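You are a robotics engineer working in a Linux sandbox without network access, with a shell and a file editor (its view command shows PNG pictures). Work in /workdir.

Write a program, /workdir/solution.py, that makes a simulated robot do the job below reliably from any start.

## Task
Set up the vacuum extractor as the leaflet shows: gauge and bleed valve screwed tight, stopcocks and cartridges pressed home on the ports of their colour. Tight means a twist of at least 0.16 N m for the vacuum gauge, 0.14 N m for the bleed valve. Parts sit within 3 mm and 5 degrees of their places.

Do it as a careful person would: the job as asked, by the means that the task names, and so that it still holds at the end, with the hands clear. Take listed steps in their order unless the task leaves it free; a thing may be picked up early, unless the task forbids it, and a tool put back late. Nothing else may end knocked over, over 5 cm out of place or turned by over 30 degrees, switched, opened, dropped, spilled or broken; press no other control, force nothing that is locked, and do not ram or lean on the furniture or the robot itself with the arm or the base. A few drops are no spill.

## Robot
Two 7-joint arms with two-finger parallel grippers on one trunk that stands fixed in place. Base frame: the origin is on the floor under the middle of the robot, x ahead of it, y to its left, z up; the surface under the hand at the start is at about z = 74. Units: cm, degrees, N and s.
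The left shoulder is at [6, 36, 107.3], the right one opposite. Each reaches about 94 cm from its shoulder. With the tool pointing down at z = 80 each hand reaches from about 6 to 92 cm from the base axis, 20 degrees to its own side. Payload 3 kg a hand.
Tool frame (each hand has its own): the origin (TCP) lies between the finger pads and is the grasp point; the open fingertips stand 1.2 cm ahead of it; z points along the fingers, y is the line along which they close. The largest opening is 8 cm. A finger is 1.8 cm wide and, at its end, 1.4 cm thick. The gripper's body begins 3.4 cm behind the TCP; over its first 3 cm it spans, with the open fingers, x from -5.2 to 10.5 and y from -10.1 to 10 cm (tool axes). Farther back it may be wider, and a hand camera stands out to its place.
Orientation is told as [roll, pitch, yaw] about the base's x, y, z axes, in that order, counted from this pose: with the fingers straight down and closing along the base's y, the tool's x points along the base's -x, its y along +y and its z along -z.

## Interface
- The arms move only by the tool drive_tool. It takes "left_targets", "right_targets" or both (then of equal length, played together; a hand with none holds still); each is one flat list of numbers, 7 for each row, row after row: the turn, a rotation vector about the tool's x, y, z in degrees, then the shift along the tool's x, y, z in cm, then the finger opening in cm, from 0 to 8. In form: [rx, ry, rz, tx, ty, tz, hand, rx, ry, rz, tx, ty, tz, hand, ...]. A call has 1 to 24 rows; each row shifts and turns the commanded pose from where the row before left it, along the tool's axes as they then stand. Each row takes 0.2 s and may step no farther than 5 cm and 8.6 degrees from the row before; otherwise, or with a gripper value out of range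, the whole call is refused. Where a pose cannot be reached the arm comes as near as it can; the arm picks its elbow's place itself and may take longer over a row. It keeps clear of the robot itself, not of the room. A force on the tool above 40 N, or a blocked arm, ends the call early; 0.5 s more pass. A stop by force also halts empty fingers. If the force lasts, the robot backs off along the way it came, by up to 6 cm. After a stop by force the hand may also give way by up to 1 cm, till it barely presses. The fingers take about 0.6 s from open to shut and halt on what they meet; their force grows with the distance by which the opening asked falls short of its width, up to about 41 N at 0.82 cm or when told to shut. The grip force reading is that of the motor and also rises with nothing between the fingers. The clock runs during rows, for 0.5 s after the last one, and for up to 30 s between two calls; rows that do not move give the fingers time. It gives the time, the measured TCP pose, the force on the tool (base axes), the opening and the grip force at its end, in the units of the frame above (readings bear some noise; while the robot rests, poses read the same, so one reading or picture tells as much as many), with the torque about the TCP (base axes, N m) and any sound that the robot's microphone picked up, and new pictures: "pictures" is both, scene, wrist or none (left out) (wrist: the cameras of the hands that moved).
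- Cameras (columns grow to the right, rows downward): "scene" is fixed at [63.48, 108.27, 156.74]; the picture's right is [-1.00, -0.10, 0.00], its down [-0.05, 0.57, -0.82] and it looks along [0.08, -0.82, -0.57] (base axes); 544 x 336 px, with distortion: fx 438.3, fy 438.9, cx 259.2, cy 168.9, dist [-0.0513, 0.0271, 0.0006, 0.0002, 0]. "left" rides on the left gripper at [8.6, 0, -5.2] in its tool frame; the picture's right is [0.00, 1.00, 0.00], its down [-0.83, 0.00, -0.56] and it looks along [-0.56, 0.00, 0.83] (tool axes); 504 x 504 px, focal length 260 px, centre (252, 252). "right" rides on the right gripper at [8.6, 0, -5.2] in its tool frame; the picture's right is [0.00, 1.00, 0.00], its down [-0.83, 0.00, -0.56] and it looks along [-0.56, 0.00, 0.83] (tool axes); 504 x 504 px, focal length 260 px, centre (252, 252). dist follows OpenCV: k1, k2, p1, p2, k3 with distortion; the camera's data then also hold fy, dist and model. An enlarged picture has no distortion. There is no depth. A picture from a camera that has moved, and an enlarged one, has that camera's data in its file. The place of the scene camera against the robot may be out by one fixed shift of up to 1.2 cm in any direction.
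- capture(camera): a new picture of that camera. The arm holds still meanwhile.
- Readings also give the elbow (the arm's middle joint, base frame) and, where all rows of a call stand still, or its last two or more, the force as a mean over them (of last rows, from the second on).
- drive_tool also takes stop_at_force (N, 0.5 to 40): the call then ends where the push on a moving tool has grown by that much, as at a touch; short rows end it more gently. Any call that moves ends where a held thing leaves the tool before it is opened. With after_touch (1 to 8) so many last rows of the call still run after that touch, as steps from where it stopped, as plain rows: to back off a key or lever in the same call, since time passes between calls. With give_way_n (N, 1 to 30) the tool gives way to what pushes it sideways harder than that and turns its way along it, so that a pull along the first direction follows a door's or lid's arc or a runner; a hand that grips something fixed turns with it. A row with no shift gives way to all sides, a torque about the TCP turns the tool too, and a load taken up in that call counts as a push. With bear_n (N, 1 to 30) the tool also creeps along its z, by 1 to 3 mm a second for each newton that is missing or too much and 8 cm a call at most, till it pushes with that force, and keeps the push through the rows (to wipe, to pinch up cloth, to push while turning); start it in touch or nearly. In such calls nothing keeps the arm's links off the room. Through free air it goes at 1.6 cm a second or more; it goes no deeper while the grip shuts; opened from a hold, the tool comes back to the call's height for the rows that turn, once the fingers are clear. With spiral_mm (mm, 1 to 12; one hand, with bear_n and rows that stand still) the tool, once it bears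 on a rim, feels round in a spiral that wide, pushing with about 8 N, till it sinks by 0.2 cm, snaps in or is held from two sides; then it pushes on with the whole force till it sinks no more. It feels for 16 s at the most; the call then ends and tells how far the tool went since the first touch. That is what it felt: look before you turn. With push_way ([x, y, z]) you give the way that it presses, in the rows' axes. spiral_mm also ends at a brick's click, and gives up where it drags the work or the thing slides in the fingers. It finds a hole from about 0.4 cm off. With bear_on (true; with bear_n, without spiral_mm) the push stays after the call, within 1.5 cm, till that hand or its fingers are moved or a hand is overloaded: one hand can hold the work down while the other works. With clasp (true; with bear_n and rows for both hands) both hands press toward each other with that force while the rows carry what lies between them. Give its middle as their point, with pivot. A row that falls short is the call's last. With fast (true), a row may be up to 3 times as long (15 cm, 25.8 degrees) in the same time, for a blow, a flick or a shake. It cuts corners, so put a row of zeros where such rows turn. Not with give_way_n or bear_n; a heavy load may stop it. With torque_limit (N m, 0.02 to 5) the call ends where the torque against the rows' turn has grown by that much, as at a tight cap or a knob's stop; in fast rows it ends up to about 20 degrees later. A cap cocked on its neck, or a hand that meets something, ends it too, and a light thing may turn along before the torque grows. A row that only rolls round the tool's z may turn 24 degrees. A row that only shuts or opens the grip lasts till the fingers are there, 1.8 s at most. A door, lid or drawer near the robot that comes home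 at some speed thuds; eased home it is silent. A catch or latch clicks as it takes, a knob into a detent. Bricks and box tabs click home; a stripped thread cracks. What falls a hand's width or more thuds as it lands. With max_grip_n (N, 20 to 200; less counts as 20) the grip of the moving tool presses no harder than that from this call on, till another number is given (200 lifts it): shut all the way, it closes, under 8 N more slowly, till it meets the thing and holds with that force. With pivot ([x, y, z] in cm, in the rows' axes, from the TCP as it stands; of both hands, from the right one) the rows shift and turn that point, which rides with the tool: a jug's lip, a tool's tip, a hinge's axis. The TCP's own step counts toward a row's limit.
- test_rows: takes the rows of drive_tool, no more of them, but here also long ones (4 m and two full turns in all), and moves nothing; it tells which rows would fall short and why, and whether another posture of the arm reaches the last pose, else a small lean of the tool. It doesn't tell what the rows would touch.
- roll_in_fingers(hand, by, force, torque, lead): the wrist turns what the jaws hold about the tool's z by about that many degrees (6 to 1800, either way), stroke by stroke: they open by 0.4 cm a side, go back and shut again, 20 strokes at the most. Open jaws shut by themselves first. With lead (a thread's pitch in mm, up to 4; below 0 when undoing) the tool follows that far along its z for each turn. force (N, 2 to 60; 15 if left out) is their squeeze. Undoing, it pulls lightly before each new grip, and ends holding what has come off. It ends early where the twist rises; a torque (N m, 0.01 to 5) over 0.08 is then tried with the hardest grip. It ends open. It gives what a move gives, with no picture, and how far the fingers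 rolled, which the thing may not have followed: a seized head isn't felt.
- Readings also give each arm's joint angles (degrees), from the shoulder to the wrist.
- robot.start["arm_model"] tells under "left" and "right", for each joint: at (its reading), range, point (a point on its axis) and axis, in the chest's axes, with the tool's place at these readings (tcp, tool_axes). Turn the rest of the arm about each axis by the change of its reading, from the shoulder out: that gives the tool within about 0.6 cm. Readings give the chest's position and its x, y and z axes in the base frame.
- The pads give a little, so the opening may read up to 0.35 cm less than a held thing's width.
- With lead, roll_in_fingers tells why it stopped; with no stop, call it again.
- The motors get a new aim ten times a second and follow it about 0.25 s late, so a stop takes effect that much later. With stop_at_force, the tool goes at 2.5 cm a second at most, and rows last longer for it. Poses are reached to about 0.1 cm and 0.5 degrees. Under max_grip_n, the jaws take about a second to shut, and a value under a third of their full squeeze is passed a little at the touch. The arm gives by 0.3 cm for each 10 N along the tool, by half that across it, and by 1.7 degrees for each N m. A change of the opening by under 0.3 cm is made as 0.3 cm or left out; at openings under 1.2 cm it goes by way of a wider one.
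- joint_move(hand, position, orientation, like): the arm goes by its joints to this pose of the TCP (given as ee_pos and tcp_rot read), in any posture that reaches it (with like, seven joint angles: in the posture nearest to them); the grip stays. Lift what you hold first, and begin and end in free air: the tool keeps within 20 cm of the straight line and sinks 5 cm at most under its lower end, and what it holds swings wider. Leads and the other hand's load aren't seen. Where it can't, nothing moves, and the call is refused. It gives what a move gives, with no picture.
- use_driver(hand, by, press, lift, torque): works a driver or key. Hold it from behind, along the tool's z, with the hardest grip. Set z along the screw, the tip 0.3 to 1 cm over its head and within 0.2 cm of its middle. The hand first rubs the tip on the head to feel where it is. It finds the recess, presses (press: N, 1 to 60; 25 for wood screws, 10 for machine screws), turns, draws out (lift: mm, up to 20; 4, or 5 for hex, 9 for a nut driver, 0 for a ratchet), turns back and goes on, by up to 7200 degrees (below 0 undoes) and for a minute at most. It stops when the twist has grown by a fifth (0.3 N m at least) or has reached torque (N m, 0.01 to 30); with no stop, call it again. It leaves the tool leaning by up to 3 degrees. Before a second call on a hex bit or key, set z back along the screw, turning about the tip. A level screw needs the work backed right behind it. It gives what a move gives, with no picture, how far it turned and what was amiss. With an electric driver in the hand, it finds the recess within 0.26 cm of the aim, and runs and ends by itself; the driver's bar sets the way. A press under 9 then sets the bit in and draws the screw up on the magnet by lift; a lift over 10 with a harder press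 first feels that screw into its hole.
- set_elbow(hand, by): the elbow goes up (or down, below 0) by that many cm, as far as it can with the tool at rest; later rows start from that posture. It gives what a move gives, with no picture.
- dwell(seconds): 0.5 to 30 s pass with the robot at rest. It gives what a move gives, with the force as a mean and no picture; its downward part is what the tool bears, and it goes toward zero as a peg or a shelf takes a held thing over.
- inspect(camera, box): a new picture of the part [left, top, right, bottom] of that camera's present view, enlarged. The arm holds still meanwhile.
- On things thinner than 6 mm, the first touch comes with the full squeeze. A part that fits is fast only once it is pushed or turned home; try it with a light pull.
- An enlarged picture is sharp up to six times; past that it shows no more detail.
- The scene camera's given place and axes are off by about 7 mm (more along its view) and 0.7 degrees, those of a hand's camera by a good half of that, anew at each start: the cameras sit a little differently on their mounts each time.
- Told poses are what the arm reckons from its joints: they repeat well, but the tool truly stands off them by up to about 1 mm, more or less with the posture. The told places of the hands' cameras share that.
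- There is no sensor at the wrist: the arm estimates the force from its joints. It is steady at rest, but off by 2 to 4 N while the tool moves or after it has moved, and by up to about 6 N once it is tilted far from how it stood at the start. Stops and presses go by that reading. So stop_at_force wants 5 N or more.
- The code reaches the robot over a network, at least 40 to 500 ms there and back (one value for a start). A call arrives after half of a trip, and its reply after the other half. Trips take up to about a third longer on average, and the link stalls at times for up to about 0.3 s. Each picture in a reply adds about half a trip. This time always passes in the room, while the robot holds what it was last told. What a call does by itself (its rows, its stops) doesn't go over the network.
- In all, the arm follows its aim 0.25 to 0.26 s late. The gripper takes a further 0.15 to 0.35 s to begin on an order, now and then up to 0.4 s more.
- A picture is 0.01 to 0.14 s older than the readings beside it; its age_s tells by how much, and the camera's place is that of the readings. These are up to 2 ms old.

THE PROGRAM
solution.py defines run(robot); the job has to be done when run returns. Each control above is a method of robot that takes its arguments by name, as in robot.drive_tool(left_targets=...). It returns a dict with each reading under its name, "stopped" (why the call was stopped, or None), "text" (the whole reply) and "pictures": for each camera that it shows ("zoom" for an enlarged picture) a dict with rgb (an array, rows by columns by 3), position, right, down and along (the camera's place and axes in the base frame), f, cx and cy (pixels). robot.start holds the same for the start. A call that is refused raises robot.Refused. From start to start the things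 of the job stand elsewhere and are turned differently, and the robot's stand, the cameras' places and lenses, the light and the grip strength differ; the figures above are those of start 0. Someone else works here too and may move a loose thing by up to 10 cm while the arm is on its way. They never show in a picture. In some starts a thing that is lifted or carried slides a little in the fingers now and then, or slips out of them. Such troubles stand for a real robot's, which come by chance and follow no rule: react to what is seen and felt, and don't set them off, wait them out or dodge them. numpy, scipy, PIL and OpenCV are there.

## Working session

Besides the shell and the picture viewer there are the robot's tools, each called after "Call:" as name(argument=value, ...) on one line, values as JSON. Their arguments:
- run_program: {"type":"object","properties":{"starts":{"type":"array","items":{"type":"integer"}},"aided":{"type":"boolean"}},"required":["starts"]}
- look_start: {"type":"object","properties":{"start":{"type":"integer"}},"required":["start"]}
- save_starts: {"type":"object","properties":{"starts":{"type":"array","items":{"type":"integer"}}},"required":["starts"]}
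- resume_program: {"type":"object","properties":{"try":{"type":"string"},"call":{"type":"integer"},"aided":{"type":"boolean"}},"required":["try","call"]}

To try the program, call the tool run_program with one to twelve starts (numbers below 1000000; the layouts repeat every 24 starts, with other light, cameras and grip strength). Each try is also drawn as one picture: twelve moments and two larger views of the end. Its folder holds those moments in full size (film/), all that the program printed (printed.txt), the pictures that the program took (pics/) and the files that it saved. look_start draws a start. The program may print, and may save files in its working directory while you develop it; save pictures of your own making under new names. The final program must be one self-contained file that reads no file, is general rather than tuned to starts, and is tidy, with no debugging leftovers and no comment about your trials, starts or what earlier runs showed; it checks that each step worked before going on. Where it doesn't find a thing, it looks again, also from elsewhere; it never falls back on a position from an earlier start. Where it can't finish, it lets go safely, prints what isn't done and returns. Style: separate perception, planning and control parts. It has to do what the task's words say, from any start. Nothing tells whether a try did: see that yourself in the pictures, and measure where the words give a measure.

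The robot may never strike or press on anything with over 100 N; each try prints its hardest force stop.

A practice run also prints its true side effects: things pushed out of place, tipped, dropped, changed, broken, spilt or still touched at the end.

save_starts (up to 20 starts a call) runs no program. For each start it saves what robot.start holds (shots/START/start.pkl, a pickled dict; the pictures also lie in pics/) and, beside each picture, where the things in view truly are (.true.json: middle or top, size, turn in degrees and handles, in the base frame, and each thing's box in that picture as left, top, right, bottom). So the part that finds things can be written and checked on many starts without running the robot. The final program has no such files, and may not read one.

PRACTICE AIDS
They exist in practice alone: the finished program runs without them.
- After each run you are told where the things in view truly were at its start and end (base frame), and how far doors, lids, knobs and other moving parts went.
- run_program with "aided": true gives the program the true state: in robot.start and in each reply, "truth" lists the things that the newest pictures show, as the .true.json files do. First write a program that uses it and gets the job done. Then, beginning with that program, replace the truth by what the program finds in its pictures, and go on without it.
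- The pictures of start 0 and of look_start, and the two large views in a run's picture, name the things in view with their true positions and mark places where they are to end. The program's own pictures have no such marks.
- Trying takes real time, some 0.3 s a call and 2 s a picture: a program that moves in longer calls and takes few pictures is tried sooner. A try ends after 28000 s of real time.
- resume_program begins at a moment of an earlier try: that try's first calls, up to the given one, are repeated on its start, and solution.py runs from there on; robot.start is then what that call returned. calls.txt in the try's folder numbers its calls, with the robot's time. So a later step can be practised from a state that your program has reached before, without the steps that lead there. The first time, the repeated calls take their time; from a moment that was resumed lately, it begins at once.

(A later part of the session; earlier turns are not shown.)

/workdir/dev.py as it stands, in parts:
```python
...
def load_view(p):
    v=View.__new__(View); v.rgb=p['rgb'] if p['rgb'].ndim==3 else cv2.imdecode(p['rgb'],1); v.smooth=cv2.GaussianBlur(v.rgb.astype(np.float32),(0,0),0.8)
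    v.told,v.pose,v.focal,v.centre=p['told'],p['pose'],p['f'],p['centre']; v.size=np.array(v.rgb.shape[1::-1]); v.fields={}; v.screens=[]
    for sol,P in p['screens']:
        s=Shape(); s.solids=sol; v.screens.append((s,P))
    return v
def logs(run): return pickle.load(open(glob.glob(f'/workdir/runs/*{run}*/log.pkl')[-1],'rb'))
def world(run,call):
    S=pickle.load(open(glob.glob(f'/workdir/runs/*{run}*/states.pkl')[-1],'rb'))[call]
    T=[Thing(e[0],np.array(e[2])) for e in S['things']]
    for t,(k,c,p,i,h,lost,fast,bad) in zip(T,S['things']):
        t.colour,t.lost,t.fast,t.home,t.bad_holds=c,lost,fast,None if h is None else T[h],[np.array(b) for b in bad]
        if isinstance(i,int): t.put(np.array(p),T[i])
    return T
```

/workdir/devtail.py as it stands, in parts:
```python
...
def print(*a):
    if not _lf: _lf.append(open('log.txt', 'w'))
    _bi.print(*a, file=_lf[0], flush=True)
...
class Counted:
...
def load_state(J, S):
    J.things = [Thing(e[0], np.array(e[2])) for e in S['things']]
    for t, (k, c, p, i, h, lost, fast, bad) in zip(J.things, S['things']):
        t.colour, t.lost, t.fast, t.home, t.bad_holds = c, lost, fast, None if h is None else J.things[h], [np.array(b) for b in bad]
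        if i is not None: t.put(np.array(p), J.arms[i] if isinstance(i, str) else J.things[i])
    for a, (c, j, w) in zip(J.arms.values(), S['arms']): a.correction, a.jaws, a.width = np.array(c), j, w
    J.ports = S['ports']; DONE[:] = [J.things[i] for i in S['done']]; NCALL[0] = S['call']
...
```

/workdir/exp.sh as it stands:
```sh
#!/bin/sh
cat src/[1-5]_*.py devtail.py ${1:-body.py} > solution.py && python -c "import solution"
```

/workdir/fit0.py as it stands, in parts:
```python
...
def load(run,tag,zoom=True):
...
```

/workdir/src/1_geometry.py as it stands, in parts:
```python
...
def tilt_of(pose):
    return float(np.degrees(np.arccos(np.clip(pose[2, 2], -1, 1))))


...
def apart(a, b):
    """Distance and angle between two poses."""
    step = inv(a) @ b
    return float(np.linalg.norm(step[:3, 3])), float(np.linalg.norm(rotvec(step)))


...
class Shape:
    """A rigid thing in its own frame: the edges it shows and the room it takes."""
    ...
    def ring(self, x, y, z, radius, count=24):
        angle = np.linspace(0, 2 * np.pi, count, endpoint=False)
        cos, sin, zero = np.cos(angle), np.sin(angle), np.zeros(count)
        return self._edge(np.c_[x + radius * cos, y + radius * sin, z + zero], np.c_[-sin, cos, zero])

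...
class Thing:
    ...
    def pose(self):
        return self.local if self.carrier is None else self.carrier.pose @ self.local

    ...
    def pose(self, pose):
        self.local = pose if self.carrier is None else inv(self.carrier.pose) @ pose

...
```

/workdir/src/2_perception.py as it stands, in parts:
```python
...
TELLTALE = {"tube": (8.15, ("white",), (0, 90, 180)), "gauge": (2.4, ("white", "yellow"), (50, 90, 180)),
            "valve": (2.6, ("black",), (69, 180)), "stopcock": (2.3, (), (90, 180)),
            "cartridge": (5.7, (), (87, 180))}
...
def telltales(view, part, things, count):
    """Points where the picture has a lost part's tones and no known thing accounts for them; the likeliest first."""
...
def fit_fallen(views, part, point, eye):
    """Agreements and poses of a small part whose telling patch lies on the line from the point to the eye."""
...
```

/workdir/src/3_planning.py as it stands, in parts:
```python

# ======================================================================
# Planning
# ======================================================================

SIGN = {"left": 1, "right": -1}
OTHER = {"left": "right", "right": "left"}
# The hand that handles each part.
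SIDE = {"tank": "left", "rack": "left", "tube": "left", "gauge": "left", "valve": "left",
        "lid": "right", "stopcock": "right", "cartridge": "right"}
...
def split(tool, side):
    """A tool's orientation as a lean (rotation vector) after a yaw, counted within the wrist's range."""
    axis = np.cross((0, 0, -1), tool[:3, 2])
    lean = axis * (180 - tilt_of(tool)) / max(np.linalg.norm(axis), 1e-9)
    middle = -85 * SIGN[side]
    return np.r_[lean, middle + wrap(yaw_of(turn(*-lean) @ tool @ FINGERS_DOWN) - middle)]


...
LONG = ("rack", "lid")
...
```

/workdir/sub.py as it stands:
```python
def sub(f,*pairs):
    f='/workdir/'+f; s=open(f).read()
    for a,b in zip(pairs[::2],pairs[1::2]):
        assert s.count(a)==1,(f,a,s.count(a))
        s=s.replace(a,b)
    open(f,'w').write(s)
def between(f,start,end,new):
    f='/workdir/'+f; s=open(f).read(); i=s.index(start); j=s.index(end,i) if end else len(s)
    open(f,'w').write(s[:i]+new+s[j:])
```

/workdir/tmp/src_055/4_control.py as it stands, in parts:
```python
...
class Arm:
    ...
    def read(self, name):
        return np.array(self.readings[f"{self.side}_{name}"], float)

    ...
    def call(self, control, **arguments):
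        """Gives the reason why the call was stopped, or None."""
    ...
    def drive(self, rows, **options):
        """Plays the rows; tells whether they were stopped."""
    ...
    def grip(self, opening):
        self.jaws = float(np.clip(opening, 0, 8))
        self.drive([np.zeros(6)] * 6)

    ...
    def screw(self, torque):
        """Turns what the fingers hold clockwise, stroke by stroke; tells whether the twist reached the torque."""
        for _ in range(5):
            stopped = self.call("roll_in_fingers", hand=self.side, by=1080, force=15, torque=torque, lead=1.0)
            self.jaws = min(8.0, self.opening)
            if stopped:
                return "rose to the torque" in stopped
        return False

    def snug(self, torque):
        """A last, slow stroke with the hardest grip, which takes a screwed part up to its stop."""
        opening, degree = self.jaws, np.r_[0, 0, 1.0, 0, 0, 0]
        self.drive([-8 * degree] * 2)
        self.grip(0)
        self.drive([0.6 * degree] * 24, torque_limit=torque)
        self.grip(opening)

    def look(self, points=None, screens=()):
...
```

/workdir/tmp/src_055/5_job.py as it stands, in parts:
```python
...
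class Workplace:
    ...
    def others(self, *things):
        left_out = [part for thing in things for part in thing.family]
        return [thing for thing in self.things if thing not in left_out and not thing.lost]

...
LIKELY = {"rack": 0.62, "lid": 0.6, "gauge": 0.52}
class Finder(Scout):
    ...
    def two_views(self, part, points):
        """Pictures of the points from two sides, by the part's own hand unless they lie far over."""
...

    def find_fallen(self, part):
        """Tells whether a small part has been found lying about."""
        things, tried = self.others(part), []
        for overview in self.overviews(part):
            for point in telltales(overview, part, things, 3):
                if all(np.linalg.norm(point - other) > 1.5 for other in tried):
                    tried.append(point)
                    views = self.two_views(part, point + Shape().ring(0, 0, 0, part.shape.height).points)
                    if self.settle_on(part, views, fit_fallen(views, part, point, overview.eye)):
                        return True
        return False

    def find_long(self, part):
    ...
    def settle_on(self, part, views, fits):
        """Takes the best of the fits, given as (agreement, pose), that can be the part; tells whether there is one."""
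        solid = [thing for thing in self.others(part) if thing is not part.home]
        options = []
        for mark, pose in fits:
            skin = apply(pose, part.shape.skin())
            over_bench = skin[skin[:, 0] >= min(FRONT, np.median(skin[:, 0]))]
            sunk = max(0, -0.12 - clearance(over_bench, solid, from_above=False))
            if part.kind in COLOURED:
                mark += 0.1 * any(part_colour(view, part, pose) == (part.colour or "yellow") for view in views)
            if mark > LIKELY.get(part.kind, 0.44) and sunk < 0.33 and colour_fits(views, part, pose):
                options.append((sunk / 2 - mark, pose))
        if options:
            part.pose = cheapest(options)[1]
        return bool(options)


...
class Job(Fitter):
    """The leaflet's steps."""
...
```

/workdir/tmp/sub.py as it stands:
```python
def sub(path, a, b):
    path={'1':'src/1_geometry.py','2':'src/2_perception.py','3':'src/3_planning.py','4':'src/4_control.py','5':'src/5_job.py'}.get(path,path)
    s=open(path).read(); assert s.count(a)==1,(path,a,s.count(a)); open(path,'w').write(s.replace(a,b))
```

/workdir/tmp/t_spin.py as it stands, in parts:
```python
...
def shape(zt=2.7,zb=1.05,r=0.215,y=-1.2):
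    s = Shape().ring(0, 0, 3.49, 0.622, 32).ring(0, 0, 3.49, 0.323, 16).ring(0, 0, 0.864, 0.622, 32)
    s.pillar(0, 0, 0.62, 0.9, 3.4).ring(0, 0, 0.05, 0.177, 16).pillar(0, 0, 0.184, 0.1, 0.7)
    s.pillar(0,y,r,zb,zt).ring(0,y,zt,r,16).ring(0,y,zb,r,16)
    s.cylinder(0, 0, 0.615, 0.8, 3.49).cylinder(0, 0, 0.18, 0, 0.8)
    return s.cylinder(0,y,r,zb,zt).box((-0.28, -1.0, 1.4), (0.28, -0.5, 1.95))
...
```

```bash
cd /workdir && cp -r src tmp/src_057 && grep -h "roll_" runs/0[3-5]*/log.txt | python -c "
import sys,re,collections
c=collections.Counter()
for l in sys.stdin:
    m=re.findall(r'\[([^\]]*)\]',l); yaw=float(m[1].split(',')[2]); yaw=yaw-360 if yaw>60 else yaw
    c[int(yaw//10*10)]+=1
print(sorted(c.items()))"
python - <<'E'
exec(open('tmp/sub.py').read())
sub('5','''    def find_fallen(self, part):
        """Tells whether a small part has been found lying about."""
        things, tried = self.others(part), []
        for overview in self.overviews(part):
            for point in telltales(overview, part, things, 3):
                if all(np.linalg.norm(point - other) > 1.5 for other in tried):
                    tried.append(point)
                    views = self.two_views(part, point + Shape().ring(0, 0, 0, part.shape.height).points)
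                    if self.settle_on(part, views, fit_fallen(views, part, point, overview.eye)):
                        return True
        return False
''','''    def leads(self, part):
        """Points at which a small part may lie, each with the eye that saw it; the faint ones last."""
        things, overviews = self.others(part), []
        for overview in self.overviews(part):
            overviews.append(overview)
            yield from ((point, overview.eye) for point in telltales(overview, part, things, 3))
        for overview in overviews[:2]:
            yield from ((point, overview.eye) for point in telltales(overview, part, things, 9))

    def find_fallen(self, part):
        """Tells whether a small part has been found lying about."""
        tried = []
        for point, eye in self.leads(part):
            if all(np.linalg.norm(point - other) > 1.5 for other in tried):
                tried.append(point)
                views = self.two_views(part, point + Shape().ring(0, 0, 0, part.shape.height).points)
                if self.settle_on(part, views, fit_fallen(views, part, point, eye)):
                    return True
        return False
''')
sub('5','''            if mark > LIKELY.get(part.kind, 0.44) and sunk''','''            if part.kind not in LONG:
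                mark += 0.1 * (apart(pose, part.pose)[0] < 1.5)
            if mark > LIKELY.get(part.kind, 0.44) and sunk''')
sub('2','''"valve": (2.6, ("black",), (69, 180))''','''"valve": (2.6, ("black",), (69, 90, 180))''')
E
cat > tmp/b_wrist.py <<'E'

def run(robot):
    J = Job(Counted(robot)); load_state(J, _pk.load(open('/workdir/runs/057_start100/states.pkl','rb'))[70])
    arm = J.arms['left']
    _bi.print(robot.start['text'][:900])
    _bi.print([ (j['range']) for j in robot.start['arm_model']['left']['joints']] if 'arm_model' in robot.start and 'joints' in robot.start['arm_model']['left'] else '')
    arm.jaws = arm.opening
    arm.grip(arm.opening + 1)
    deg = np.r_[0, 0, 1.0, 0, 0, 0]
    for i in range(3):
        arm.drive([-20 * deg] * 3); _bi.print(arm.readings['left_tcp_rot'], arm.readings['left_ee_pos'], arm.readings['left_joint angles'], arm.readings['left_elbow'], arm.readings['stopped'])
    for i in range(3):
        s = arm.call("roll_in_fingers", hand='left', by=1080, force=15, torque=0.34, lead=1.0)
        _bi.print(s, arm.readings.get('fingers rolled'), arm.readings['left_tcp_rot'], arm.readings['left_ee_pos'], arm.readings['left_joint angles'], arm.readings['left_elbow'])
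        if s: break
E
./exp.sh tmp/b_wrist.py
```

```text
[(-280, 1), (-260, 1), (-250, 71), (-240, 23), (-230, 5), (-220, 3), (-210, 13), (-200, 13), (-190, 27), (-180, 3), (-170, 1), (-160, 1), (-130, 1), (-100, 8), (-90, 15), (-80, 28), (-70, 15), (-60, 3), (-50, 5), (-30, 1), (20, 1)]
```

Call:
resume_program(try="057_start100", call=86)

```text
start 100: the program ran to its end; ended at 342 s after 6 calls; force stops 0; side effects: none; picture: runs/058_start100/film.png
truly, at the start (base frame, cm): extractor tank middle [78.1, 3.1, 79.8], turned -73.0 degrees; collection rack middle [59.2, 29.4, 79.0], turned -85.0 degrees; collection tube middle [84.1, 36.0, 79.3], turned -95.0 degrees; collection tube middle [83.7, 31.6, 79.3], turned -95.0 degrees; collection tube middle [83.3, 27.1, 79.3], turned -95.0 degrees; collection tube middle [82.9, 22.6, 79.3], turned -95.0 degrees; extractor lid middle [59.4, -25.9, 76.6], turned -85.0 degrees; vacuum gauge middle [70.4, 34.5, 76.5], turned -107.0 degrees; bleed valve middle [68.7, 28.7, 76.4], turned -107.0 degrees; red stopcock middle [70.6, -27.8, 76.3], turned -90.0 degrees; yellow stopcock middle [70.7, -18.8, 76.3], turned -90.0 degrees; green stopcock middle [70.6, -32.3, 76.3], turned -90.0 degrees; blue stopcock middle [70.7, -23.3, 76.3], turned -90.0 degrees; red extraction cartridge middle [81.7, -23.7, 78.2], turned -63.0 degrees; yellow extraction cartridge middle [85.8, -31.7, 78.2], turned -63.0 degrees; green extraction cartridge middle [79.7, -19.7, 78.2], turned -63.0 degrees
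truly, at the end (base frame, cm): extractor tank middle [67.9, 5.1, 79.8], turned -70.0 degrees; collection rack middle [59.2, 29.4, 79.0], turned -85.0 degrees; collection tube middle [84.1, 36.0, 79.3], turned -95.0 degrees; collection tube middle [83.7, 31.6, 79.3], turned -95.0 degrees; collection tube middle [83.3, 27.1, 79.3], turned -95.0 degrees; collection tube middle [82.9, 22.6, 79.3], turned -95.0 degrees; extractor lid middle [67.9, 5.2, 85.9], turned -70.0 degrees; vacuum gauge middle [64.2, 14.9, 89.4], turned -69.0 degrees; bleed valve middle [68.7, 28.7, 76.4], turned -107.0 degrees; red stopcock middle [70.6, -27.8, 76.3], turned -90.0 degrees; yellow stopcock middle [70.7, -18.8, 76.3], turned -90.0 degrees; green stopcock middle [70.6, -32.3, 76.3], turned -90.0 degrees; blue stopcock middle [70.7, -23.3, 76.3], turned -90.0 degrees; red extraction cartridge middle [81.7, -23.7, 78.2], turned -63.0 degrees; yellow extraction cartridge middle [85.8, -31.7, 78.2], turned -63.0 degrees; green extraction cartridge middle [79.7, -19.7, 78.2], turned -63.0 degrees
time: 219.7
left_ee_pos: [64.29, 14.83, 91.03]
left_tcp_rot: [-0.8, -0.1, 89.8]
left_ft_force: [0.7, 0.5, 1.4]
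left_wrist_torque: [-0.14, 0.04, -0.04]
left_opening: 3.89
left_finger_force: 20.2
left_joint angles: [-44.6, 75.3, 86.4, 106.1, -77.6, 82.3, -209.9]
left_elbow: [33.61, 51.71, 114.8]
right_ee_pos: [51.92, -41.98, 109.92]
right_tcp_rot: [-0.2, -0.2, 29.9]
right_ft_force: [-0.3, 0.5, -0.7]
right_wrist_torque: [0.01, -0.07, -0.03]
right_opening: 7.85
right_finger_force: 0.0
right_joint angles: [1.7, -16.1, -8.5, 131.8, -2.7, 63.8, -35.2]
right_elbow: [5.11, -37.22, 139.88]
chest position: [-0.02, -0.01, 107.31]
chest axes: [[1.0, 0.0, 0.0], [0.0, 1.0, 0.0], [0.0, 0.0, 1.0]]
fingers rolled: 187.0
strokes: 7
stopped: the arm has no room for the strokes

[-0.3, 0.5, 149.7] [64.36, 14.95, 91.1] [-44.4, 71.7, 84.1, 106.1, -74.3, 79.3, -150.9] [33.41, 51.31, 116.4] None
[0.4, 0.9, -149.8] [64.37, 14.99, 91.07] [-44.0, 67.2, 81.3, 106.7, -71.0, 75.4, -91.1] [33.01, 50.7, 118.4] None
[0.8, -0.1, -89.7] [64.34, 14.94, 91.02] [-42.9, 61.9, 77.6, 107.0, -66.0, 70.9, -32.6] [32.51, 49.72, 120.61] None
None 1060.0 [-0.6, 0.2, 109.5] [64.31, 15.04, 90.86] [-32.5, 40.6, 58.6, 109.3, -43.2, 54.7, -203.7] [29.9, 42.89, 128.5]
the twist at the wrist rose to the torque asked for 174.0 [1.0, -0.1, -89.3] [64.3, 15.05, 90.82] [-6.1, 26.1, 27.5, 111.9, -17.1, 44.9, -58.3] [26.7, 34.41, 132.51]
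```

```bash
cd /workdir && python - <<'E'
exec(open('tmp/sub.py').read())
sub('4','''        for _ in range(5):
            stopped = self.call("roll_in_fingers", hand=self.side, by=1080, force=15, torque=torque, lead=1.0)
            self.jaws = min(8.0, self.opening)
            if stopped:
                return "rose to the torque" in stopped
        return False

    def snug(self, torque):
        """A last, slow stroke with the hardest grip, which takes a screwed part up to its stop."""
        opening, degree = self.jaws, np.r_[0, 0, 1.0, 0, 0, 0]
        self.drive([-8 * degree] * 2)
        self.grip(0)
        self.drive([0.6 * degree] * 24, torque_limit=torque)
        self.grip(opening)
''','''        for _ in range(6):
            stopped = self.call("roll_in_fingers", hand=self.side, by=1080, force=15, torque=torque, lead=1.0)
            self.jaws = min(8.0, max(self.opening, self.width + 0.8))
            if stopped:
                self.unwind()
                if "no room" not in stopped:
                    return "rose to the torque" in stopped
        return False

    def unwind(self):
        """Turns the open hand back if the strokes have left the wrist at the end of its range."""
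        if self.read("joint angles")[6] < WRIST_END + 15:
            self.grip(self.jaws)
            self.drive([-20 * CLOCKWISE] * 6)

    def snug(self, torque):
        """A last, slow stroke with the hardest grip, which takes a screwed part up to its stop."""
        opening = self.jaws
        self.drive([-8 * CLOCKWISE] * 2)
        self.grip(0)
        self.drive([0.6 * CLOCKWISE] * 24, torque_limit=torque)
        self.grip(opening)
''')
sub('4','''# ======================================================================

class Arm:''','''# ======================================================================

# A row that rolls the hand by one degree, and the wrist's angle at the end of its range that way.
CLOCKWISE = np.r_[0, 0, 1.0, 0, 0, 0]
WRIST_END = -209


class Arm:''')
E
cat > tmp/t_107.py <<'E'
from dev import *
L=logs('057_start107'); T=world('057_start107',144); part=[t for t in T if t.kind=='valve'][0]
ov=load_view(L[36]); views=[load_view(L[37]),load_view(L[38])]
things=[t for t in T if t is not part]
p=telltales(ov,part,things,3)[0]
class F(Finder):
    def __init__(s): s.things=T
fits=list(fit_fallen(views,part,p,ov.eye)); print([(round(m,2),round(tilt_of(P))) for m,P in fits])
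print(F().settle_on(part,views,fits), part.pose[:3,3], tilt_of(part.pose))
E
python tmp/t_107.py; grep -v "^    drive\|!short" runs/057_start106/log.txt | grep -n "" | sed -n '/FORCED DROP red/,$p' | cut -c1-200 | grep -v "locate\|telltales" | head -70; grep -v "^    drive\|!short" runs/057_start109/log.txt | cut -c1-200 | grep -v "locate\|search" | sed -n '/== valve/,$p' | head -20
```

```text
[(0.38, 90), (0.37, 86), (0.21, 61), (0.37, 89), (0.36, 40), (0.24, 36), (0.22, 4), (0.29, 113), (0.16, 32)]
True [66.50889514 43.00622711 75.27496426] 89.54315123503092
56:!! FORCED DROP red stopcock (66.30 13.07 88.43 | yaw -70.53 tilt 0.55)
57:the red stopcock slipped in the fingers
58:== find red stopcock call 134 t 497 real 599 cpu 40
59:  lost at (66.29 13.09 91.41 | yaw -70.53 tilt 0.55)
61:  [35] perched red stopcock 0.13 (64.50 13.99 86.78 | yaw -75.72 tilt 1.86) off [ 0.15 -0.08 -0.17]
63:  [38] settle red stopcock True (65.49 12.74 88.05 | dir -161 tilt 89.0) [(0.59, 89, np.float64(0.14)), (0.56, 89, np.float64(0.16)), (0.56, 89, np.float64(0.16))]
64:  FOUND red stopcock on None mid [63.8 12.2 88.1] (65.49 12.74 88.05 | dir -161 tilt 89.0) truth [([63.9, 12.2, 87.7], -71.0, 90)]
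65:  rescue right lean [ 17. -49.   0. 199.] hold [0.09 0.55 2.83] axis in tool [-0.6  0.  -0.8] 2.0 cpu 1
66:  [40] measure red stopcock 0.50 (65.47 12.77 88.05 | yaw -70.59 tilt 89.00) change [-0.03 -0.01  0.  ] rot [0.02 0.   0.41] red
67:    grasp red stopcock o 1.17 call 163
68:  [41] measure_held red stopcock 0.60 (65.55 12.95 92.03 | yaw -69.29 tilt 89.28) change [ 0.03 -0.14  0.08] rot [1.88 0.25 0.22] 
69:  [42] measure_held red stopcock 0.58 (72.30 -19.51 77.31 | yaw 26.34 tilt 3.05) change [-0.19  0.06  0.22] rot [ 89.9   -2.79 112.3 ] 
70:  [43] measure_seat stopcock holder 0.77 (71.73 -17.67 74.05 | yaw -69.67 tilt 0.02) change [0.02 0.07 0.05] rot [ 0.   -0.01 -0.03] 
71:    inserted stopcock holder (0.60 0.23 2.04 | yaw -11.60 tilt 9.00) lean 33 yaw 202 o 1.19
72:the red stopcock stopped 1.1 cm short of its seat
73:  lay right [ 60.  -33.   75.6] [-43.  25.   0.  60.] (58.52 -35.60 74.65 | dir 62 tilt 90.1) cpu 2
74:== find red stopcock call 181 t 694 real 1068 cpu 127
75:  lost at (58.54 -35.65 74.99 | yaw -28.08 tilt 90.19)
77:  [45] settle red stopcock True (58.53 -35.40 75.45 | dir 61 tilt 90.0) [(0.54, 90, np.float64(0.09)), (0.53, 90, np.float64(0.1)), (0.53, 90, np.float64(0.1))]
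78:  FOUND red stopcock on None mid [ 59.4 -33.9  75.5] (58.53 -35.40 75.45 | dir 61 tilt 90.0) truth [([59.4, -34.0, 75.0], 151.0, 90)]
79:  rescue right lean [-46.  25.   0.  61.] hold [-0.11  0.55  2.82] axis in tool [-0.62 -0.   -0.79] 2.0 cpu 1
80:  [47] measure red stopcock 0.50 (58.52 -35.46 75.45 | yaw 151.11 tilt 89.98) change [-0.01  0.06  0.  ] rot [ 0.02 -0.   -0.16] red
81:    grasp red stopcock o 1.17 call 198
82:  [48] measure_held red stopcock 0.64 (58.43 -35.48 79.05 | yaw 150.75 tilt 91.99) change [-0.29  0.05  0.31] rot [-18.88   2.03 -23.54] 
83:  lay right [ 60.  -39.   76.4] [-43.  25.   0.  60.] (58.60 -41.43 75.37 | dir 60 tilt 90.3) cpu 2
84:== find red stopcock call 205 t 810 real 1288 cpu 194
85:  lost at (58.63 -41.44 75.21 | yaw 150.18 tilt 90.49)
87:  [50] settle red stopcock True (58.86 -40.95 75.57 | dir 61 tilt 91.3) [(0.59, 91, np.float64(0.15)), (0.59, 91, np.float64(0.15)), (0.59, 91, np.float64(0.14))]
88:  FOUND red stopcock on None mid [ 59.7 -39.4  75.5] (58.86 -40.95 75.57 | dir 61 tilt 91.3) truth [([59.7, -39.6, 75.0], 151.0, 90)]
89:  rescue right lean [-46.  25.   0.  61.] hold [0.01 0.13 3.15] axis in tool [-0.63  0.   -0.77] 2.0 cpu 2
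90:  [52] measure red stopcock 0.53 (58.84 -41.04 75.57 | yaw 151.19 tilt 91.33) change [-0.03  0.09 -0.01] rot [ 0.02  0.   -0.07] red
91:    grasp red stopcock o 1.17 call 221
92:  [53] measure_held red stopcock 0.66 (58.83 -41.06 79.33 | yaw 150.94 tilt 88.82) change [-0.16  0.03  0.19] rot [15.39 -2.41 19.55] 
93:  [54] measure_held red stopcock 0.59 (72.40 -19.76 77.49 | yaw 30.69 tilt 1.12) change [ 0.06 -0.04 -0.1 ] rot [ 0.18 -0.88 -0.29] 
94:  [55] measure_seat stopcock holder 0.71 (71.60 -17.70 73.99 | yaw -69.74 tilt 0.03) change [-0.01 -0.13 -0.06] rot [-0.01 -0.   -0.08] 
95:    inserted stopcock holder (-0.03 0.07 -0.04 | yaw -0.11 tilt 0.29) lean 36 yaw -40 o 1.17
96:== find red stopcock call 231 t 931 real 1492 cpu 260
97:  lost at (72.32 -19.77 74.58 | yaw 30.15 tilt 0.27)
99:  [57] perched red stopcock 0.56 (72.35 -19.76 74.69 | yaw 48.26 tilt 0.45) off [-0.07 -0.03  0.06]
100:  FOUND red stopcock on stopcock holder mid [ 72.4 -19.8  76.4] (72.35 -19.76 74.69 | dir -6 tilt 0.4) truth [([72.7, -20.2, 76.3], 48.0, 0)]
102:  [60] measure red stopcock 0.80 (72.37 -19.84 74.68 | yaw 49.46 tilt 0.21) change [-0.   -0.01 -0.02] rot [-0.18 -0.15  1.09] red
103:    grasp red stopcock o 1.0 call 249
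104:the red stopcock does not go in
105:  [61] measure_held red stopcock 0.80 (72.47 -19.77 77.35 | yaw -49.23 tilt 0.48) change [ 0.04 -0.01  0.01] rot [ 0.37  0.08 -0.12] 
106:  [62] measure_seat stopcock holder 0.79 (71.62 -17.69 74.00 | yaw -69.69 tilt 0.02) change [-0.02 -0.04 -0.01] rot [-0.   -0.   -0.04] 
107:    inserted stopcock holder (0.04 0.04 0.03 | yaw -0.04 tilt 0.23) lean 1 yaw -50 o 1.0
108:== find red stopcock call 258 t 992 real 1544 cpu 266
109:  lost at (72.45 -19.80 74.66 | yaw -49.72 tilt 0.24)
111:  [64] perched red stopcock 0.57 (72.42 -19.78 74.78 | yaw -49.92 tilt 0.25) off [ 0.02 -0.03  0.15]
112:  FOUND red stopcock on stopcock holder mid [ 72.4 -19.8  76.5] (72.42 -19.78 74.78 | dir 123 tilt 0.3) truth [([72.2, -20.2, 76.3], -51.0, 0)]
114:  [67] measure red stopcock 0.74 (72.59 -19.92 74.74 | yaw -51.34 tilt 0.10) change [ 0.15  0.05 -0.04] rot [ 0.04  0.14 -1.52] red
115:    grasp red stopcock o 1.0 call 277
117:  [69] measure_held red stopcock 0.84 (64.22 14.18 89.66 | yaw -69.57 tilt 0.81) change [-0.13  0.12  0.08] rot [-0.36 -0.61  0.23] 
118:  [70] measure_seat lid 0.88 (66.79 7.90 83.33 | yaw -69.41 tilt 0.01) change [-0.02  0.01  0.  ] rot [-0.   -0.    0.01] 
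119:    inserted lid (-0.02 0.02 0.11 | yaw -0.35 tilt 0.23) lean 1 yaw 110 o 1.0
120:  [71] measure_seated red stopcock 0.74 (64.46 14.07 86.96 | yaw -69.26 tilt 0.15) change [ 0.   -0.01 -0.03] rot [-0.12 -0.1   0.15] 
121:RESULT ok red stopcock drop
122:== yellow stopcock call 289 t 1063 real 1605 cpu 276
124:  [73] measure yellow stopcock 0.74 (69.42 -11.33 74.64 | yaw -69.99 tilt 0.10) change [0.01 0.02 0.01] rot [-0.06 -0.08 -0.18] yellow
125:    grasp yellow stopcock o 1.0 call 296
127:  [75] measure_held yellow stopcock 0.85 (65.77 10.53 89.58 | yaw -70.02 tilt 0.67) change [ 0.09 -0.01  0.2 ] rot [-0.26  0.54  0.44] 
128:!! FORCED DROP yellow stopcock (64.80 9.45 88.37 | yaw -70.02 tilt 0.67)
129:the yellow stopcock slipped in the fingers
130:== find yellow stopcock call 307 t 1102 real 1636 cpu 279
131:  lost at (64.85 9.42 91.34 | yaw -70.02 tilt 0.67)
133:  [77] perched yellow stopcock 0.20 (65.84 10.33 86.67 | yaw -77.87 tilt 2.19) off [ 0.13 -0.23 -0.28]
135:  [80] settle yellow stopcock True (57.15 3.53 74.80 | dir 51 tilt 93.4) [(0.48, 93, np.float64(-0.02)), (0.47, 94, np.float64(-0.01)), (0.45, 90, np.float64(-0.03))]
136:  FOUND yellow stopcock on None mid [58.3  4.9 74.7] (57.15 3.53 74.80 | dir 51 tilt 93.4) truth [([58.6, 4.6, 74.5], 141.0, 90)]
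137:  rescue left lean [  40.  -33.    0. -129.] hold [-0.98 -0.12  2.19] axis in tool [0.57 0.   0.82] 2.75 cpu 1
138:  [82] measure yellow stopcock 0.40 (57.17 3.51 74.80 | yaw 152.75 tilt 93.37) change [-0.03  0.01 -0.  ] rot [-0.02 -0.01 -0.18] yellow
== valve call 93 t 300 real 397 cpu 36
  [25] measure valve 0.54 (69.36 20.64 74.62 | yaw -114.95 tilt 0.05) change [0.03 0.01 0.  ] rot [-0.03  0.03 -0.  ] 
    grasp valve o 2.49 call 100
the valve does not go in
  [26] measure_held valve 0.63 (69.37 20.69 77.69 | yaw -114.95 tilt 1.28) change [ 0.04 -0.03 -0.06] rot [-0.95  0.8   0.  ] 
  [27] measure_seat fitting holder 0.92 (70.63 23.38 74.04 | yaw -114.97 tilt 0.01) change [ 0.   -0.    0.03] rot [-0.    0.   -0.03] 
    inserted fitting holder (0.04 -0.01 0.00 | yaw 0.02 tilt 0.17) lean 1 yaw -55 o 2.49
== find valve call 109 t 330 real 438 cpu 42
  lost at (69.34 20.63 74.65 | yaw -114.95 tilt 0.17)
  [29] perched valve 0.41 (69.34 20.69 74.65 | yaw -115.09 tilt 0.20) off [-0.01  0.04  0.03]
  FOUND valve on fitting holder mid [69.3 20.7 76.5] (69.34 20.69 74.65 | dir -66 tilt 0.2) truth [([69.4, 20.7, 76.4], -114.0, 0)]
  [32] measure valve 0.54 (69.29 20.71 74.66 | yaw -115.11 tilt 0.21) change [ 0.   -0.03  0.  ] rot [-0.01  0.    0.  ] 
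    grasp valve o 2.46 call 127
the valve does not go in
  [33] measure_held valve 0.66 (69.35 20.62 77.71 | yaw -124.90 tilt 1.49) change [-0.05  0.02  0.07] rot [-0.88  0.77 -0.01] 
  [34] measure_seat fitting holder 0.89 (70.59 23.42 74.03 | yaw -115.13 tilt 0.01) change [-0.03 -0.04  0.01] rot [-0.    0.   -0.02] 
    inserted fitting holder (-0.05 -0.01 -0.07 | yaw -0.27 tilt 0.09) lean 1 yaw -65 o 2.46
== find valve call 136 t 373 real 483 cpu 46
  lost at (69.33 20.75 74.56 | yaw -125.41 tilt 0.08)
  [36] perched valve 0.41 (69.30 20.74 74.70 | yaw -115.30 tilt 0.63) off [-0.01  0.09  0.08]
```

```bash
cd /workdir && cat src/[1-5]_*.py > solution.py && python -c "import solution" && awk 'length>120' src/*.py | wc -l && cp solution.py tmp/final_059.py && python -m pyflakes solution.py 2>&1 | head
```

```text
0
python3.13: No module named pyflakes
```

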